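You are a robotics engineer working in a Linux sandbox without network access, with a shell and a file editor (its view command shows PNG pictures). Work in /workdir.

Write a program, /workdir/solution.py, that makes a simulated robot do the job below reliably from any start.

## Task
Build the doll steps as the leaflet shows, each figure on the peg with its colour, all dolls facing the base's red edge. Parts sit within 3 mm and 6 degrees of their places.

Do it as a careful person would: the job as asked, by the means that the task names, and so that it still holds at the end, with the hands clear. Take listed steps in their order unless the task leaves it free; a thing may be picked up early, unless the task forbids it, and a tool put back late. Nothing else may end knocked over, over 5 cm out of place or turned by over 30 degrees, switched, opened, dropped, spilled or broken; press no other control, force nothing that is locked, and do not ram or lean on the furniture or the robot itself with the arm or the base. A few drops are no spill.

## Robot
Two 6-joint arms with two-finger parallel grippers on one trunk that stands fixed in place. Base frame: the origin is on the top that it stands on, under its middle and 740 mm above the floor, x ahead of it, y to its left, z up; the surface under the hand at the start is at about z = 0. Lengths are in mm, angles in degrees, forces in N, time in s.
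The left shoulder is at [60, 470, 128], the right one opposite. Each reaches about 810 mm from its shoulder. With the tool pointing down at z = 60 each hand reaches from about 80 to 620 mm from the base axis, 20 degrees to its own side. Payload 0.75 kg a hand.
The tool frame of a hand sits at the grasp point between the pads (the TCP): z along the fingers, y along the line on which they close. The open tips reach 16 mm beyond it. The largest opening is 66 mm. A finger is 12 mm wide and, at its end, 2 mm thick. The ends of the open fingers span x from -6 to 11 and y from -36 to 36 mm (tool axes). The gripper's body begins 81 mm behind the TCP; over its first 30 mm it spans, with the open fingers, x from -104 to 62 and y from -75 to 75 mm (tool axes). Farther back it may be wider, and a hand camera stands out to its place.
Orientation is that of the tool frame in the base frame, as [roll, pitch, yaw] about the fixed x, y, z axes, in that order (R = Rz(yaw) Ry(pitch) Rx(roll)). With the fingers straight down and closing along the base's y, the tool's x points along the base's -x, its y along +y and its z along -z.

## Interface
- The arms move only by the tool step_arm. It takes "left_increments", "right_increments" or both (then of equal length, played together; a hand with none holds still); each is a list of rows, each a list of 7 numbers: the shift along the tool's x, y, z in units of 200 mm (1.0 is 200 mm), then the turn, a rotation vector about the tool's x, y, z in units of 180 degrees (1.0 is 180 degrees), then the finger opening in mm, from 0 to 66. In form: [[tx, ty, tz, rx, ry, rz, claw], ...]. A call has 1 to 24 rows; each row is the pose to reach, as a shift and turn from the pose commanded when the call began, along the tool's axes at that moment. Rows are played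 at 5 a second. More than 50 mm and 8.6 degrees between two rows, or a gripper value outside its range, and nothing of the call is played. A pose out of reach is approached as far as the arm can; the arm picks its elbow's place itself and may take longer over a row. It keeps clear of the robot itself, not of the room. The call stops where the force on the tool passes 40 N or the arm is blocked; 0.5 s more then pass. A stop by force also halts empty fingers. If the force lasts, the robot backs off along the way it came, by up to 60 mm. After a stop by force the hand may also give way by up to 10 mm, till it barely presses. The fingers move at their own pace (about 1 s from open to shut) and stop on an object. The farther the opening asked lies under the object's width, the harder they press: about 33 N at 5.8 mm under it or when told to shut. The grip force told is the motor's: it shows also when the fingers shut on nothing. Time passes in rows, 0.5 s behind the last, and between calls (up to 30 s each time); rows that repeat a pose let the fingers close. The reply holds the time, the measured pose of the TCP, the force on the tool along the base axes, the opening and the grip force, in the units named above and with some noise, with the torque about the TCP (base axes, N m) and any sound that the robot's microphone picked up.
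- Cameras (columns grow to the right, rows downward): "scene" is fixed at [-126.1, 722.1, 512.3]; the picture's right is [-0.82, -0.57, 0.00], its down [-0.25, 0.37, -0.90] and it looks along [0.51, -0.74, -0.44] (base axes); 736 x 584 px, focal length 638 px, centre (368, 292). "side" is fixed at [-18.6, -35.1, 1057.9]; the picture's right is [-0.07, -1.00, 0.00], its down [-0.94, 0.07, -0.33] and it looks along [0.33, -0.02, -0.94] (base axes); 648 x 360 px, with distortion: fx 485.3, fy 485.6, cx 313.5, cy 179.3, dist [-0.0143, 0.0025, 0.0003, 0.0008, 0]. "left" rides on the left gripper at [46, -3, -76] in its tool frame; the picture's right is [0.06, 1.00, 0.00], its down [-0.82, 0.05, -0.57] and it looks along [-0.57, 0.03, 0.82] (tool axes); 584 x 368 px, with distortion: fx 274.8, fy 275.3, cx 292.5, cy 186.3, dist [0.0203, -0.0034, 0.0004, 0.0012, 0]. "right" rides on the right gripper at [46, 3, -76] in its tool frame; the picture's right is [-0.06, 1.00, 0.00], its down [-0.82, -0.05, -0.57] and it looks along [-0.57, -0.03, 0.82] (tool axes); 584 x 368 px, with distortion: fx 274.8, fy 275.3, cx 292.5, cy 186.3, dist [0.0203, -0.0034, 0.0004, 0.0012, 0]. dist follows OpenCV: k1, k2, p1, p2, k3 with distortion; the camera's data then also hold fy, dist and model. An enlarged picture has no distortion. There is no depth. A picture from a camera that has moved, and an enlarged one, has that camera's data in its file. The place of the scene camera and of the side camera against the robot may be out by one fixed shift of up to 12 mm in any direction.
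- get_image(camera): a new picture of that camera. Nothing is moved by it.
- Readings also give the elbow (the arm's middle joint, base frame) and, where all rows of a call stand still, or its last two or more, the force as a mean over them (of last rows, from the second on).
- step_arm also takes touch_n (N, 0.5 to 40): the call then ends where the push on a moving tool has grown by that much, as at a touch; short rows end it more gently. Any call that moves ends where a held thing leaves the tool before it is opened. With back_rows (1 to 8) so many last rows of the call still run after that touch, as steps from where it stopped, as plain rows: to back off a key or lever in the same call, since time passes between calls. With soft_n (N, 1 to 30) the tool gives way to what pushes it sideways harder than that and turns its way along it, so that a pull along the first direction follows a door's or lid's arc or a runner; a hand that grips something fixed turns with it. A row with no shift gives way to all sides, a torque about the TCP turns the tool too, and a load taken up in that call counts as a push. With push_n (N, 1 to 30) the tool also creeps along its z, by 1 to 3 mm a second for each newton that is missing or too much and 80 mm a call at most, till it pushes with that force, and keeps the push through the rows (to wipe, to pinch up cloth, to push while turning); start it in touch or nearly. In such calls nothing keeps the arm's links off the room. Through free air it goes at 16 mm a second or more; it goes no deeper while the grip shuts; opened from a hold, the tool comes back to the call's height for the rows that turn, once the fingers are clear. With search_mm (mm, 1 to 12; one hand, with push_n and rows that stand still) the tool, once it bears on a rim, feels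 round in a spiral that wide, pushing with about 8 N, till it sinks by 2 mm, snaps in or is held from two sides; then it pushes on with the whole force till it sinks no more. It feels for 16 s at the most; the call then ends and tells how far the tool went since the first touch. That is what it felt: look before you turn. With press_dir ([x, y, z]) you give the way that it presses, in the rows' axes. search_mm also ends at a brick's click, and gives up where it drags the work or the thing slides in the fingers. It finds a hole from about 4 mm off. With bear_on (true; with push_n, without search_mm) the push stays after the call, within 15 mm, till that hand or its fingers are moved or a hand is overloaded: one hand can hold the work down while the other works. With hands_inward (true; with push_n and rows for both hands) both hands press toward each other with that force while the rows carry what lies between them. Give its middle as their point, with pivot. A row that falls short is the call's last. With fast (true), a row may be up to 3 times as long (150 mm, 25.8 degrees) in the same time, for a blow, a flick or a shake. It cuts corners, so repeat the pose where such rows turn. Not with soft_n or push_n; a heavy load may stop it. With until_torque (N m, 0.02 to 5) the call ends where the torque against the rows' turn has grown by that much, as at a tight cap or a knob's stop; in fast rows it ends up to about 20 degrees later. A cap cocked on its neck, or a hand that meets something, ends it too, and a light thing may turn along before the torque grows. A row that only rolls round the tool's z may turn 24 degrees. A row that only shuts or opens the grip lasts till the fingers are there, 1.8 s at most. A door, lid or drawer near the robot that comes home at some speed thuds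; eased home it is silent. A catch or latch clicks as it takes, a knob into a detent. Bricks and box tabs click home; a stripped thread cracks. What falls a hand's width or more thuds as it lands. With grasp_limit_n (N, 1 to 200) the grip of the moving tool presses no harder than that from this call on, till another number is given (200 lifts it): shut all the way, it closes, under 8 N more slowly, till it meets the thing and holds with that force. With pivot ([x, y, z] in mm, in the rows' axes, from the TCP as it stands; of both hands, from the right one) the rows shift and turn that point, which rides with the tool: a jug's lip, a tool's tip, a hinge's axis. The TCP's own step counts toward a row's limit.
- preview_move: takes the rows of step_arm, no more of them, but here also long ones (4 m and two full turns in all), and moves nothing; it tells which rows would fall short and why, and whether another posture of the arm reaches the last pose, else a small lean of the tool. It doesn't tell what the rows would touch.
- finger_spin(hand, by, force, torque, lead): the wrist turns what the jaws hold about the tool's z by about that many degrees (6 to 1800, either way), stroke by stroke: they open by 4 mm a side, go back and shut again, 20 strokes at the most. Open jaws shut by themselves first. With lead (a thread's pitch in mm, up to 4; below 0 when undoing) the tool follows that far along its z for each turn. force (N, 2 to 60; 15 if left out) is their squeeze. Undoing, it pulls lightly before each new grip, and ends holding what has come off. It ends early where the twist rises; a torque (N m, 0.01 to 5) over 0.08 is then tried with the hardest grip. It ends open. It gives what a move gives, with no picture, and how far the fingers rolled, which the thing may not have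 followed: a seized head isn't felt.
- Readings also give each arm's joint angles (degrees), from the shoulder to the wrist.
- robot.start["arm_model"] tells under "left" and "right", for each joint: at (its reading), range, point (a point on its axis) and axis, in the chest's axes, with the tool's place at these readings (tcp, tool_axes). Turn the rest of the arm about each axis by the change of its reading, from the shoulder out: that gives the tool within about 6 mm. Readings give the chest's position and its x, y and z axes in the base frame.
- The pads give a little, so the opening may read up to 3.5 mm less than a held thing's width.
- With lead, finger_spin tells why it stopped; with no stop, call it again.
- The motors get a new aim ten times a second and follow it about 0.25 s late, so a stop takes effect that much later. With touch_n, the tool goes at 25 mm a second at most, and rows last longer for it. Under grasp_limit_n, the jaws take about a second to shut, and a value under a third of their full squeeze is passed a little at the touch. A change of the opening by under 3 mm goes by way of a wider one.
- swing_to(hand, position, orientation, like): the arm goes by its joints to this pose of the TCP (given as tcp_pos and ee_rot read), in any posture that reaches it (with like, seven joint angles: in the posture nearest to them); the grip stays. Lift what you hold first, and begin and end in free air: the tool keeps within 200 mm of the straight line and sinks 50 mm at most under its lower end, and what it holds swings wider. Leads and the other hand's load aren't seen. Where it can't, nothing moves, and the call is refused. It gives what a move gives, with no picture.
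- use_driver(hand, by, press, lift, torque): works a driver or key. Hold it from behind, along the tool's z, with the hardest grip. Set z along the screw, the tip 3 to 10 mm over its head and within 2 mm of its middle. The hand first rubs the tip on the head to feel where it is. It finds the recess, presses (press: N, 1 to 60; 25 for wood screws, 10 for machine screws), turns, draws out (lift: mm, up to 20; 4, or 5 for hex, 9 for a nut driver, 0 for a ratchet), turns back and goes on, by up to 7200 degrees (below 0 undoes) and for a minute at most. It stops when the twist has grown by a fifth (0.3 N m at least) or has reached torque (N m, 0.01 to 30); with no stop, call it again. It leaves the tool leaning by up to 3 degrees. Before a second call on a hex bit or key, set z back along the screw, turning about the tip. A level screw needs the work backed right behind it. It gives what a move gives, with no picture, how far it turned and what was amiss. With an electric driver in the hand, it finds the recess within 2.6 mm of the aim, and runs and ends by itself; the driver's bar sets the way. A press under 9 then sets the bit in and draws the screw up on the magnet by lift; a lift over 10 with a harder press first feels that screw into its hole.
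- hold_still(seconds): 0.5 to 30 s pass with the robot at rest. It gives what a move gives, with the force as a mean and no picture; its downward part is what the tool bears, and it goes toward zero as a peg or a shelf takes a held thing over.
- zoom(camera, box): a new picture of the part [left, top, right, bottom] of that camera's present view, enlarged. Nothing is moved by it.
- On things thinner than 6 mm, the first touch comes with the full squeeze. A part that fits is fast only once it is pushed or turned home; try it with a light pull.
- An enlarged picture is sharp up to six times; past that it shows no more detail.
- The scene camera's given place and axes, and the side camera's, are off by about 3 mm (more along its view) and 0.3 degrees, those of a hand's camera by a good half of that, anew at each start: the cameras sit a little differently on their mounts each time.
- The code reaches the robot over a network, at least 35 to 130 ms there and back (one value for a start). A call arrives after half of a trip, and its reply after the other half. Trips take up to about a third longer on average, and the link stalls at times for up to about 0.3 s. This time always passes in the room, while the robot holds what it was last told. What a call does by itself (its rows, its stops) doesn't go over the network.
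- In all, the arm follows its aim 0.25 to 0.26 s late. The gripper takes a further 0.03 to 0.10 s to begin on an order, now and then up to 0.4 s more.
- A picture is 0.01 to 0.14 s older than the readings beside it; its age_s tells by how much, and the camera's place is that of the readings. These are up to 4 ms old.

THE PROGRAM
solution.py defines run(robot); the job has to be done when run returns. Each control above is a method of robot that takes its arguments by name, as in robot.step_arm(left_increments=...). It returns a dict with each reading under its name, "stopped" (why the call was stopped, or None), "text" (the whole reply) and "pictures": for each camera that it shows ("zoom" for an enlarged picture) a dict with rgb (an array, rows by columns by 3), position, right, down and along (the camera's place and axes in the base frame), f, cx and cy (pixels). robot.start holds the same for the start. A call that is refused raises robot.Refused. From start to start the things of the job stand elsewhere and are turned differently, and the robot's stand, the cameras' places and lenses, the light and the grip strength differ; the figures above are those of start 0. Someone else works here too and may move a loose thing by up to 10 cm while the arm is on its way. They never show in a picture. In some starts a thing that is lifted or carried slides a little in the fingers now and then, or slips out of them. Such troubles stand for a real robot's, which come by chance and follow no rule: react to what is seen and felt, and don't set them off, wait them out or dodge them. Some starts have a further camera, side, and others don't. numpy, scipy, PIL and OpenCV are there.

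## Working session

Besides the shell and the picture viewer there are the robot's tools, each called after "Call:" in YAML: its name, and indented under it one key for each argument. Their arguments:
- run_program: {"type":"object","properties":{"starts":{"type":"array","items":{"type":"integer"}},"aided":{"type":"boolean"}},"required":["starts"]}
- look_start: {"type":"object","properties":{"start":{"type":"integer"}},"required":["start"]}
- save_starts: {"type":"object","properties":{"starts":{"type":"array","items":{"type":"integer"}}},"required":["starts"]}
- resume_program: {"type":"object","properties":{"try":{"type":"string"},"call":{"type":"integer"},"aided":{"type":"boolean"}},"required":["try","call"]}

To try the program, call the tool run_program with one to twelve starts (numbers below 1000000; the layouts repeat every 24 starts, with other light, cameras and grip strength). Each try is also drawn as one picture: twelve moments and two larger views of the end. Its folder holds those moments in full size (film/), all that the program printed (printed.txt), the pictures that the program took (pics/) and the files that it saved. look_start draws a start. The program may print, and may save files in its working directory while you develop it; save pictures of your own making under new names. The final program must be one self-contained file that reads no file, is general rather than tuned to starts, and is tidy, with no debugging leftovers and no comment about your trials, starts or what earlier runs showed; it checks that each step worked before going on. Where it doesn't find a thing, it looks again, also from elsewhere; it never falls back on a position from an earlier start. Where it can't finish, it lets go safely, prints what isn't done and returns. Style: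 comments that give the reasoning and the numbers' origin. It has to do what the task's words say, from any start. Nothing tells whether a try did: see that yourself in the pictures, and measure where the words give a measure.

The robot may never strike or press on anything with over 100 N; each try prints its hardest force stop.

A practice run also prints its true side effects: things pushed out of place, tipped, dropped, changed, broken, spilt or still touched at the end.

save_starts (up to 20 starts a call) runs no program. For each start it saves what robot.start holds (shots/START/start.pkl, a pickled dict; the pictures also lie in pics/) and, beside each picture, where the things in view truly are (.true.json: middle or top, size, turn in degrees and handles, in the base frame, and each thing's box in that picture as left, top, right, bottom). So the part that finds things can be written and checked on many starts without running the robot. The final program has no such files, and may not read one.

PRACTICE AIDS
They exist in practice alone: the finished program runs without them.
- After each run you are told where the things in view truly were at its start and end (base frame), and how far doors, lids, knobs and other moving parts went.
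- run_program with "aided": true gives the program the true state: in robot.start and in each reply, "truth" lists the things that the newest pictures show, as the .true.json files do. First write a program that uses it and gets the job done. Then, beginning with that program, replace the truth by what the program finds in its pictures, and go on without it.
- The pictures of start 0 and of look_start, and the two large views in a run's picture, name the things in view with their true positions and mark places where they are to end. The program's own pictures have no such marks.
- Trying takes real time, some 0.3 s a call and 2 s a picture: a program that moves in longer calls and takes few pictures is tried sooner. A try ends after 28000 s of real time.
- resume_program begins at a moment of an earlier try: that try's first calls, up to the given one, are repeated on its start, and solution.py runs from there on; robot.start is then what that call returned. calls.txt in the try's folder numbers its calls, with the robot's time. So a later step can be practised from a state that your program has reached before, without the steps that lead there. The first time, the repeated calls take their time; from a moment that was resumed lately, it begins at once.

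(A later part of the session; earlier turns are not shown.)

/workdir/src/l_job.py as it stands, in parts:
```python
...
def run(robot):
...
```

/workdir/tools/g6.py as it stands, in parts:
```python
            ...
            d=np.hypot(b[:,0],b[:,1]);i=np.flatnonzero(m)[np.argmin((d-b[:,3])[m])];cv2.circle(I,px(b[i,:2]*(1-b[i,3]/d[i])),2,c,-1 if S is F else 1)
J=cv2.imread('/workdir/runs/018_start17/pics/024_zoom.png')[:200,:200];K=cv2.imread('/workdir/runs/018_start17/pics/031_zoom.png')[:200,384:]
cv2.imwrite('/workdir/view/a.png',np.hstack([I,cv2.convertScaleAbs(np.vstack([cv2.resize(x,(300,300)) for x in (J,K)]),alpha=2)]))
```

View /workdir/view/a.png

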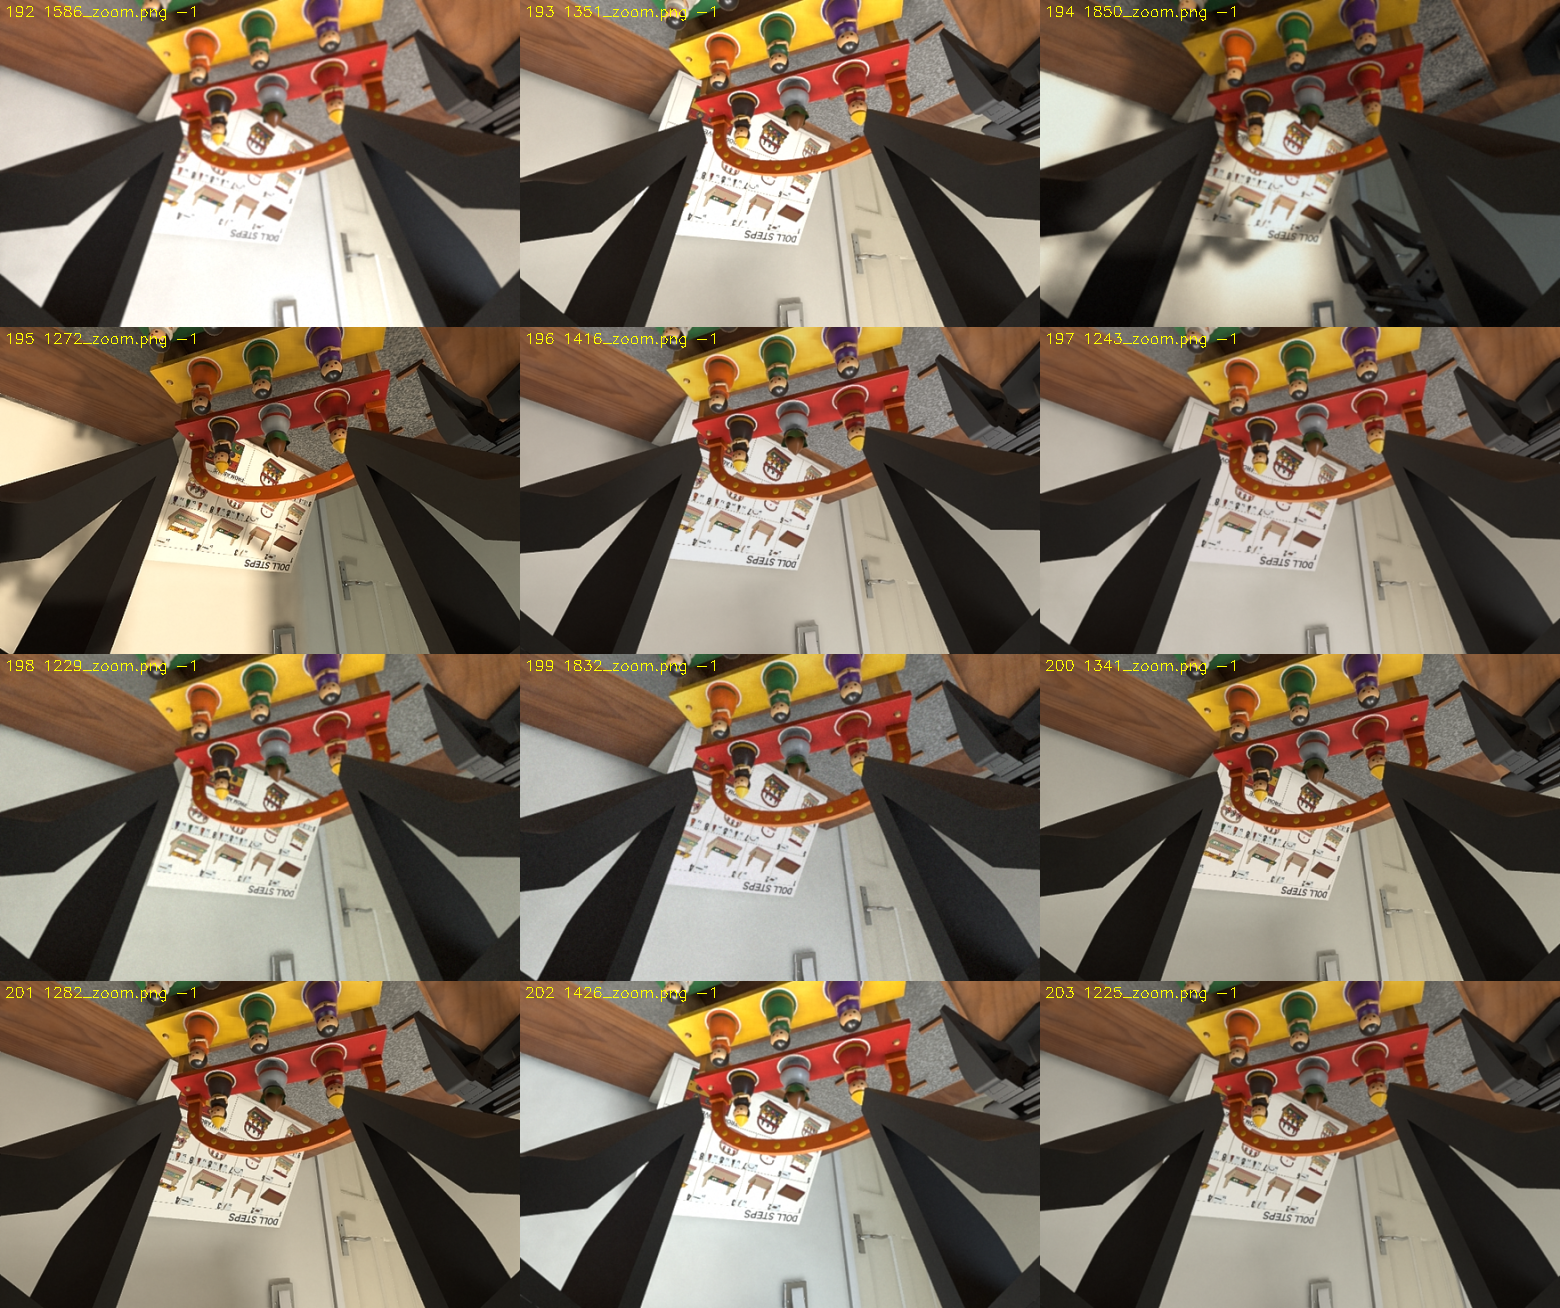

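View /workdir/runs/040_start194/film.png

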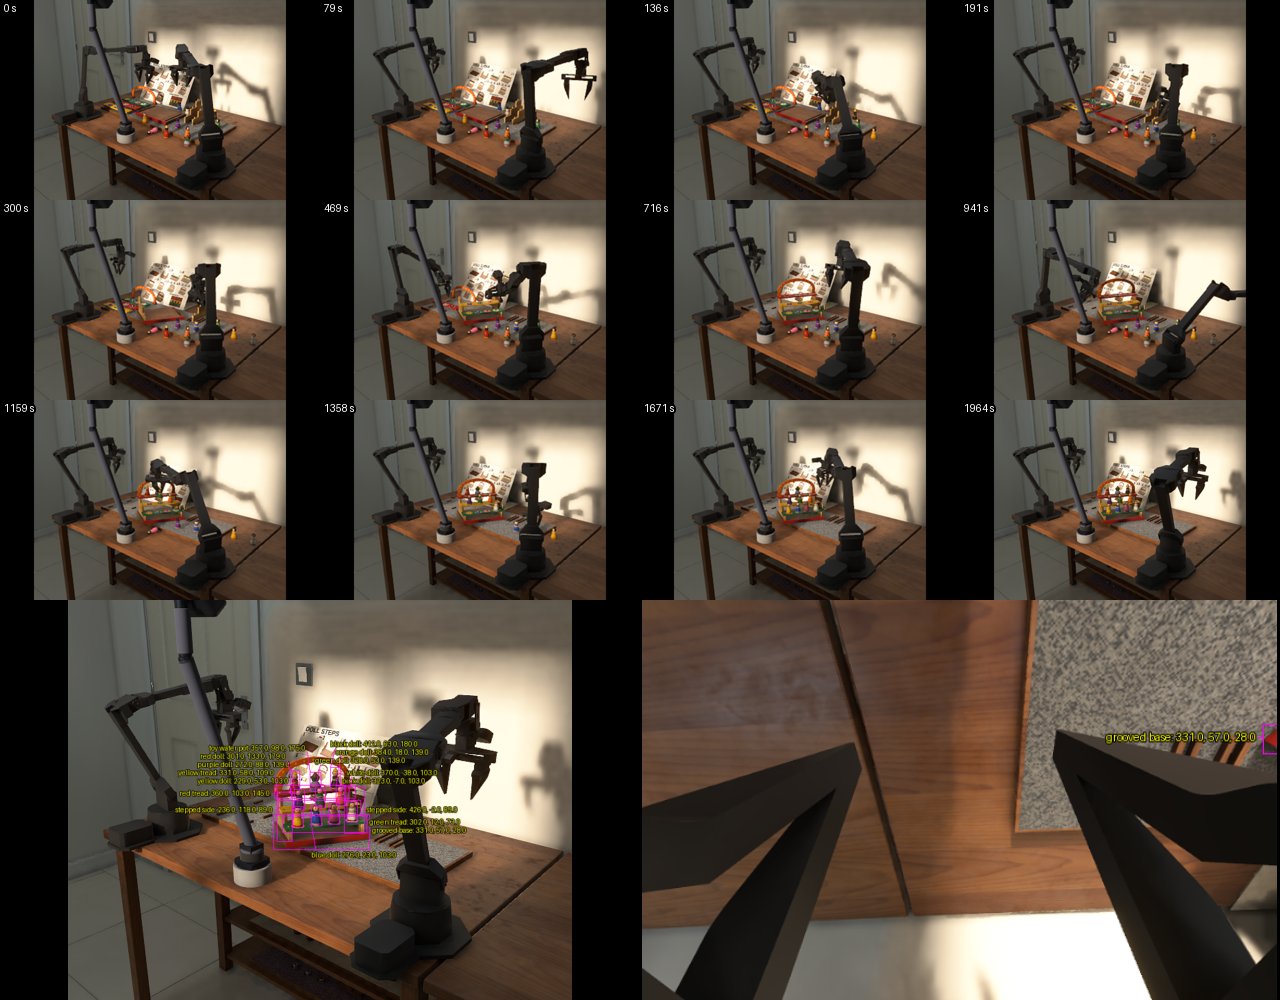

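View /workdir/runs/040_start199/film.png

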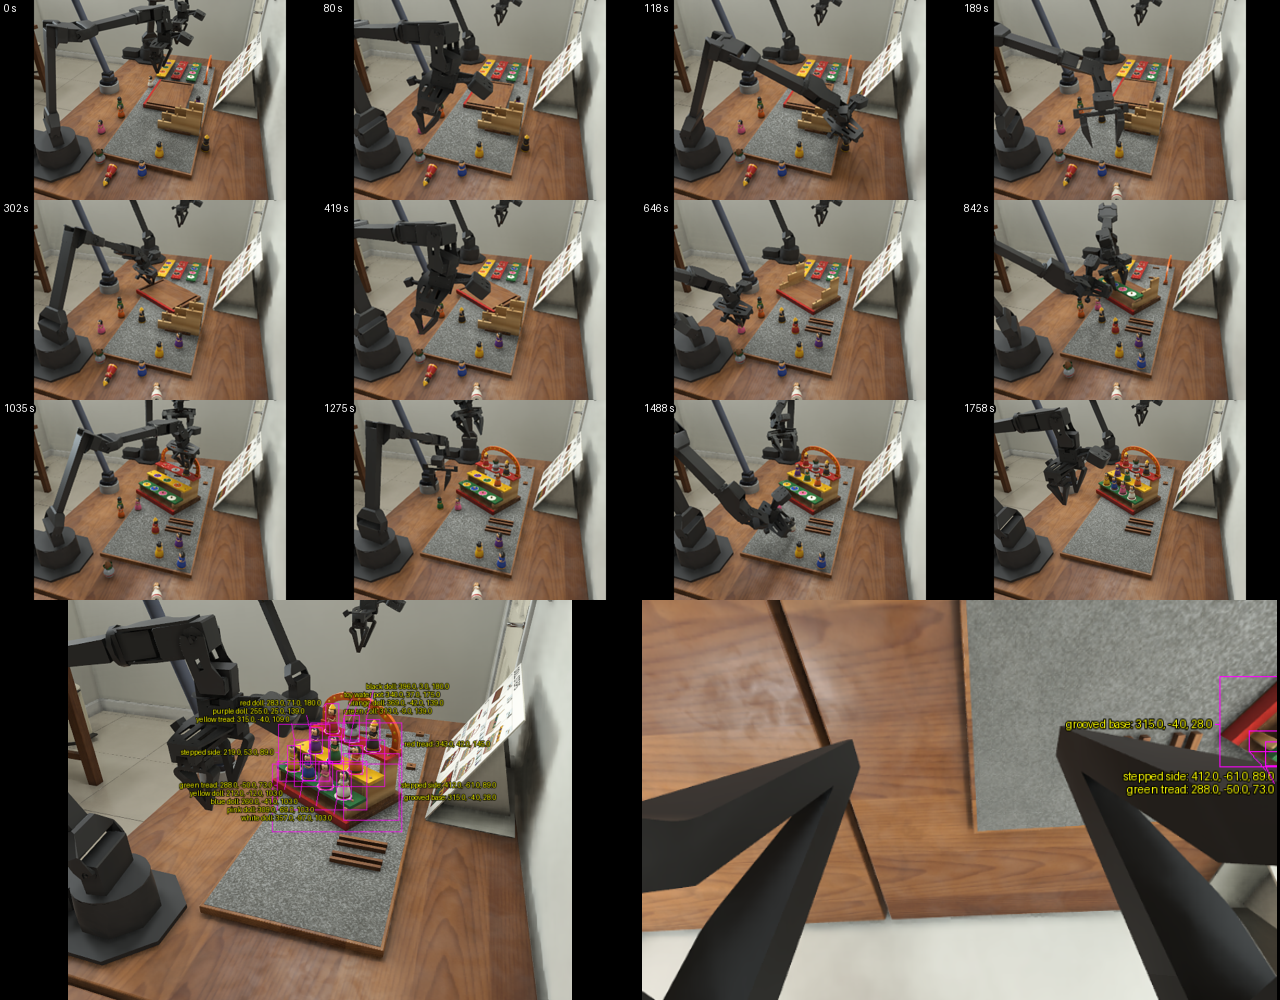

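```bash
cd /workdir; python3 - <<'E'
import cv2,glob,os,numpy as np
ims=[]
for f in sorted(glob.glob('runs/040_start194/film/*.png'))[8:]:
    I=cv2.imread(f);h,w=I.shape[:2]
    c=I[int(h*.33):int(h*.68),int(w*.36):int(w*.80)]
    c=cv2.resize(c,(390,246),interpolation=cv2.INTER_CUBIC);c=np.clip(255*(c/255.)**0.7,0,255).astype('uint8')
    cv2.putText(c,'194 '+os.path.basename(f),(4,16),0,0.5,(0,255,255),1);ims.append(c)
def around(run,lo,hi,n):
    calls=[l.split() for l in open(f'runs/{run}/calls.txt')]
    zs=[c for c in calls if c[-1]=='zoom']
    fs=sorted([f for f in os.listdir(f'runs/{run}/pics') if f.endswith('zoom.png')],key=lambda f:int(f.split('_')[0]))
    assert len(zs)==len(fs),(len(zs),len(fs))
    sel=[(c,f) for c,f in zip(zs,fs) if lo<=float(c[1])<=hi]
    for k in np.linspace(0,len(sel)-1,n).astype(int):
        c,f=sel[k];I=cv2.resize(cv2.imread(f'runs/{run}/pics/{f}'),(390,246),interpolation=cv2.INTER_AREA)
        cv2.putText(I,f'{run[-3:]} t={c[1]}',(4,16),0,0.5,(0,255,255),1);ims.append(I)
around('040_start194',1740,1860,4)
around('040_start199',1045,1090,8)
cv2.imwrite('view/a.png',np.vstack([np.hstack(ims[i:i+4]) for i in range(0,16,4)]))
E
sed -n 1060,1084p runs/040_start199/calls.txt | tr '\n' ';'
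```

```text
1060 1052.7 s preview_move;1061 1053.5 s step_arm;1062 1053.7 s preview_move;1063 1055.1 s step_arm;1064 1055.2 s zoom;1065 1056.6 s step_arm;1066 1057.5 s step_arm;1067 1057.6 s preview_move;1068 1059.9 s step_arm;1069 1060.0 s zoom;1070 1061.3 s preview_move;1071 1062.6 s step_arm;1072 1062.8 s zoom;1073 1063.1 s preview_move;1074 1065.0 s step_arm;1075 1065.1 s preview_move;1076 1066.8 s step_arm;1077 1067.6 s step_arm;1078 1068.5 s swing_to;1079 1070.1 s hold_still;1080 1071.0 s step_arm;1081 1072.0 s step_arm;1082 1072.2 s preview_move;1083 1074.4 s step_arm;1084 1075.1 s preview_move;
```

View /workdir/view/a.png

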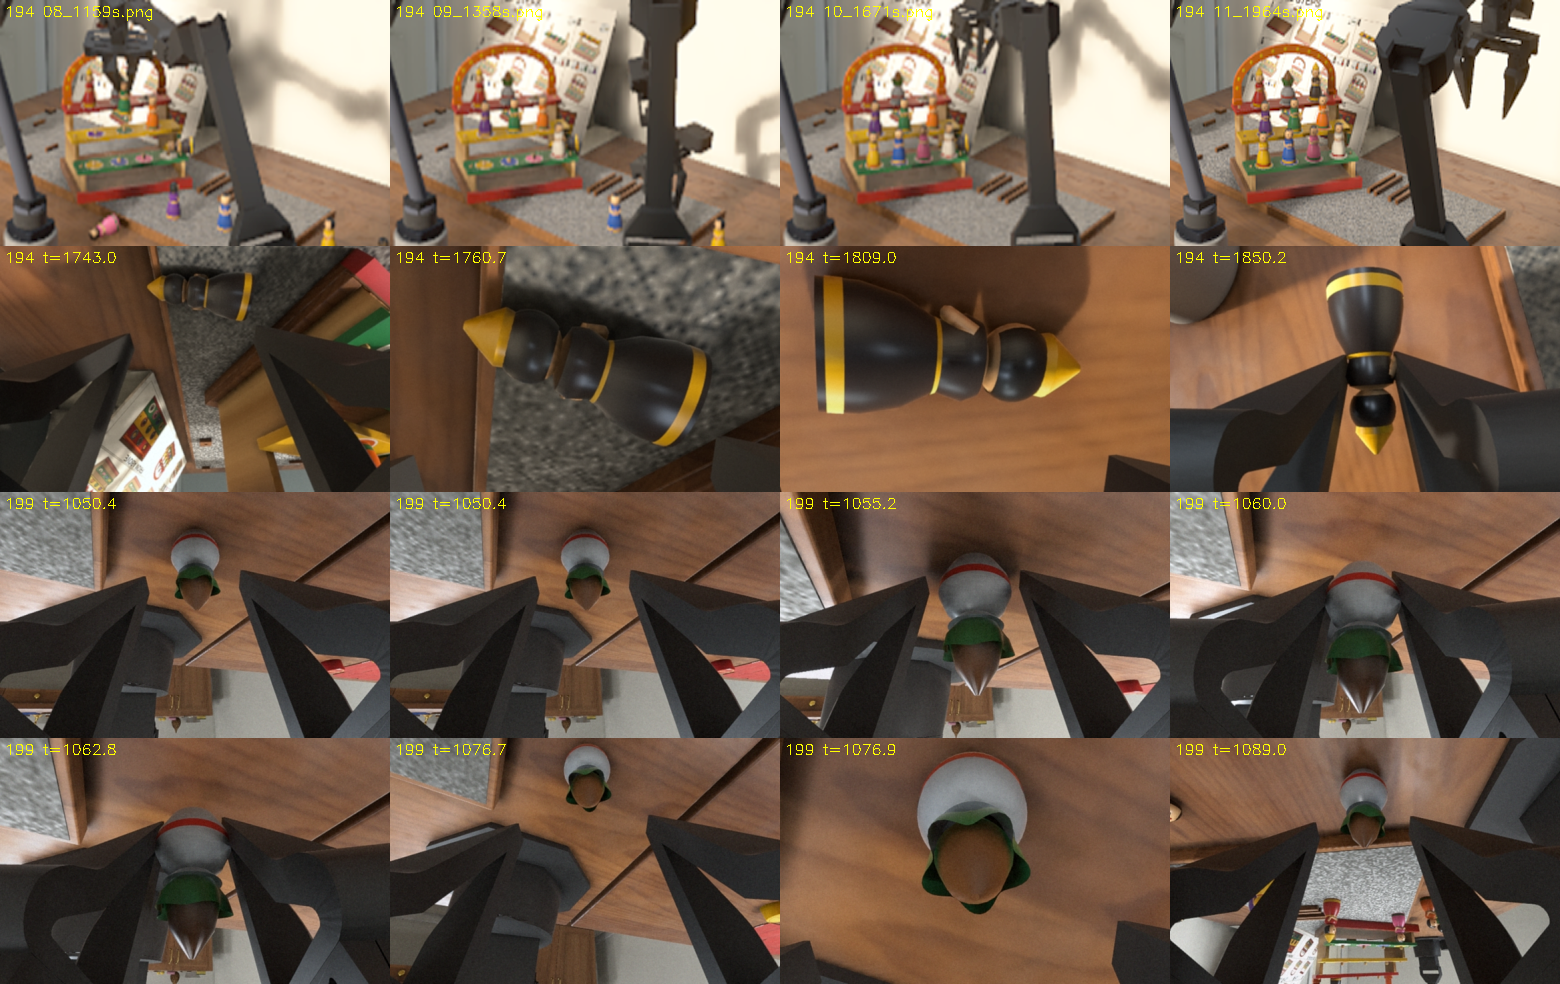

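```bash
cd /workdir; python3 - <<'E'
import numpy as np
# true end poses (x,y,yaw) as reported: base, sides, green tread, yellow, blue, pink, white, yellow tread, purple, green, orange, red tread, red, pot, black
D={192:"329 0 -31 234 59 -31 425 -58 -31 301 -46 -32 226 -7 -32 274 -36 -32 322 -65 -31 369 -95 -32 329 1 -31 270 31 -32 326 -3 -33 382 -38 -32 358 46 -32 298 75 -32 354 40 nan 411 6 -31",
193:"325 -3 -29 227 51 -29 423 -57 -29 299 -50 -29 223 -15 -30 272 -41 -29 321 -68 -29 370 -95 -30 325 -3 -29 265 24 -30 323 -7 -30 381 -39 -29 351 45 -29 291 71 -29 349 39 nan 406 8 -29",
194:"331 57 -32 236 118 -32 426 -2 -32 302 12 -32 229 53 -32 276 23 -34 323 -7 -33 370 -38 -34 331 58 -32 272 88 -32 328 53 -31 384 18 -32 360 103 -32 301 133 -31 357 98 nan 412 63 -33",
195:"323 2 -31 228 61 -31 419 -56 -31 296 -43 -31 221 -4 -32 269 -33 -33 317 -63 -32 365 -92 -32 324 3 -31 264 32 -31 321 -3 -32 378 -36 -32 352 49 -31 292 78 -32 349 43 nan 405 9 -32",
196:"317 34 -31 222 93 -31 413 -24 -31 290 -11 -31 215 28 -31 263 -1 -31 311 -31 -32 358 -60 -32 318 35 -31 258 64 -32 314 30 -30 371 -4 -32 345 81 -31 286 110 -31 342 76 nan 398 42 -29",
197:"315 3 -30 219 60 -30 412 -53 -30 288 -42 -30 213 -4 -31 261 -33 -32 310 -61 -30 358 -90 -31 316 4 -30 256 32 -32 313 -1 -31 370 -35 -31 343 51 -31 283 79 -31 339 45 nan 396 12 -32",
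198:"314 0 -30 218 56 -30 412 -56 -30 288 -46 -30 213 -9 -31 261 -37 -30 309 -65 -30 358 -93 -31 315 1 -30 254 28 -30 312 -4 -30 369 -37 -30 342 47 -30 282 75 -30 338 42 nan 396 9 -30",
199:"315 -4 -31 219 53 -31 412 -61 -30 288 -50 -30 212 -12 -30 260 -41 -31 309 -69 -30 357 -97 -30 315 -4 -31 255 25 -32 313 -9 -33 369 -42 -31 343 42 -31 283 71 -31 340 37 nan 396 3 -32",
200:"318 18 -30 221 74 -30 415 -39 -30 291 -29 -30 216 9 -30 264 -19 -31 313 -48 -29 361 -76 -31 318 18 -30 258 46 -31 315 12 -30 372 -21 -30 345 65 -30 285 92 -30 342 59 nan 400 26 -31",
201:"319 -1 -32 223 59 -32 414 -59 -32 290 -46 -31 216 -8 -33 264 -36 -32 312 -66 -32 359 -95 -32 319 -1 -32 260 29 -32 316 -5 -32 372 -40 -33 347 45 -32 288 75 -32 344 40 nan 400 5 -32",
202:"309 23 -30 212 80 -30 406 -33 -30 282 -22 -30 206 15 -31 255 -13 -30 303 -42 -29 352 -70 -31 309 24 -30 249 52 -31 305 19 -30 363 -14 -31 337 71 -30 277 99 -32 334 66 nan 390 32 -31",
203:"316 41 -31 220 99 -31 412 -17 -31 289 -6 -31 214 33 -31 262 4 -32 310 -25 -29 358 -54 -31 316 41 -31 257 70 -31 313 35 -31 370 1 -31 344 87 -31 284 116 -31 341 82 nan 398 48 -30"}
want=np.array([(0,0),(-112,0),(112,0),(0,-54),(-84,-60),(-28,-60),(28,-60),(84,-60),(0,0),(-66,-6),(0,-6),(66,-6),(0,54),(-66,48),(0,48),(66,48)])
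for s,t in D.items():
    a=np.array(t.split(),float).reshape(-1,3);d=a[2,:2]-a[1,:2];y=np.arctan2(d[1],d[0]);R=np.array([[np.cos(y),-np.sin(y)],[np.sin(y),np.cos(y)]])
    print(s,'worst %.1f mm, %.0f deg'%(np.linalg.norm((a[:,:2]-a[0,:2])@R-want,axis=1).max(),np.nanmax(abs(a[:,2]-a[0,2]))))
E
cmp solution.py tools/clean_039.py && echo "final file unchanged"; grep -c TRACE solution.py
```

```text
192 worst 2.1 mm, 2 deg
193 worst 1.6 mm, 1 deg
194 worst 2.2 mm, 2 deg
195 worst 2.4 mm, 2 deg
196 worst 2.0 mm, 2 deg
197 worst 2.5 mm, 2 deg
198 worst 2.0 mm, 1 deg
199 worst 1.4 mm, 2 deg
200 worst 1.0 mm, 1 deg
201 worst 1.4 mm, 1 deg
202 worst 1.8 mm, 2 deg
203 worst 1.2 mm, 2 deg
final file unchanged
0
```

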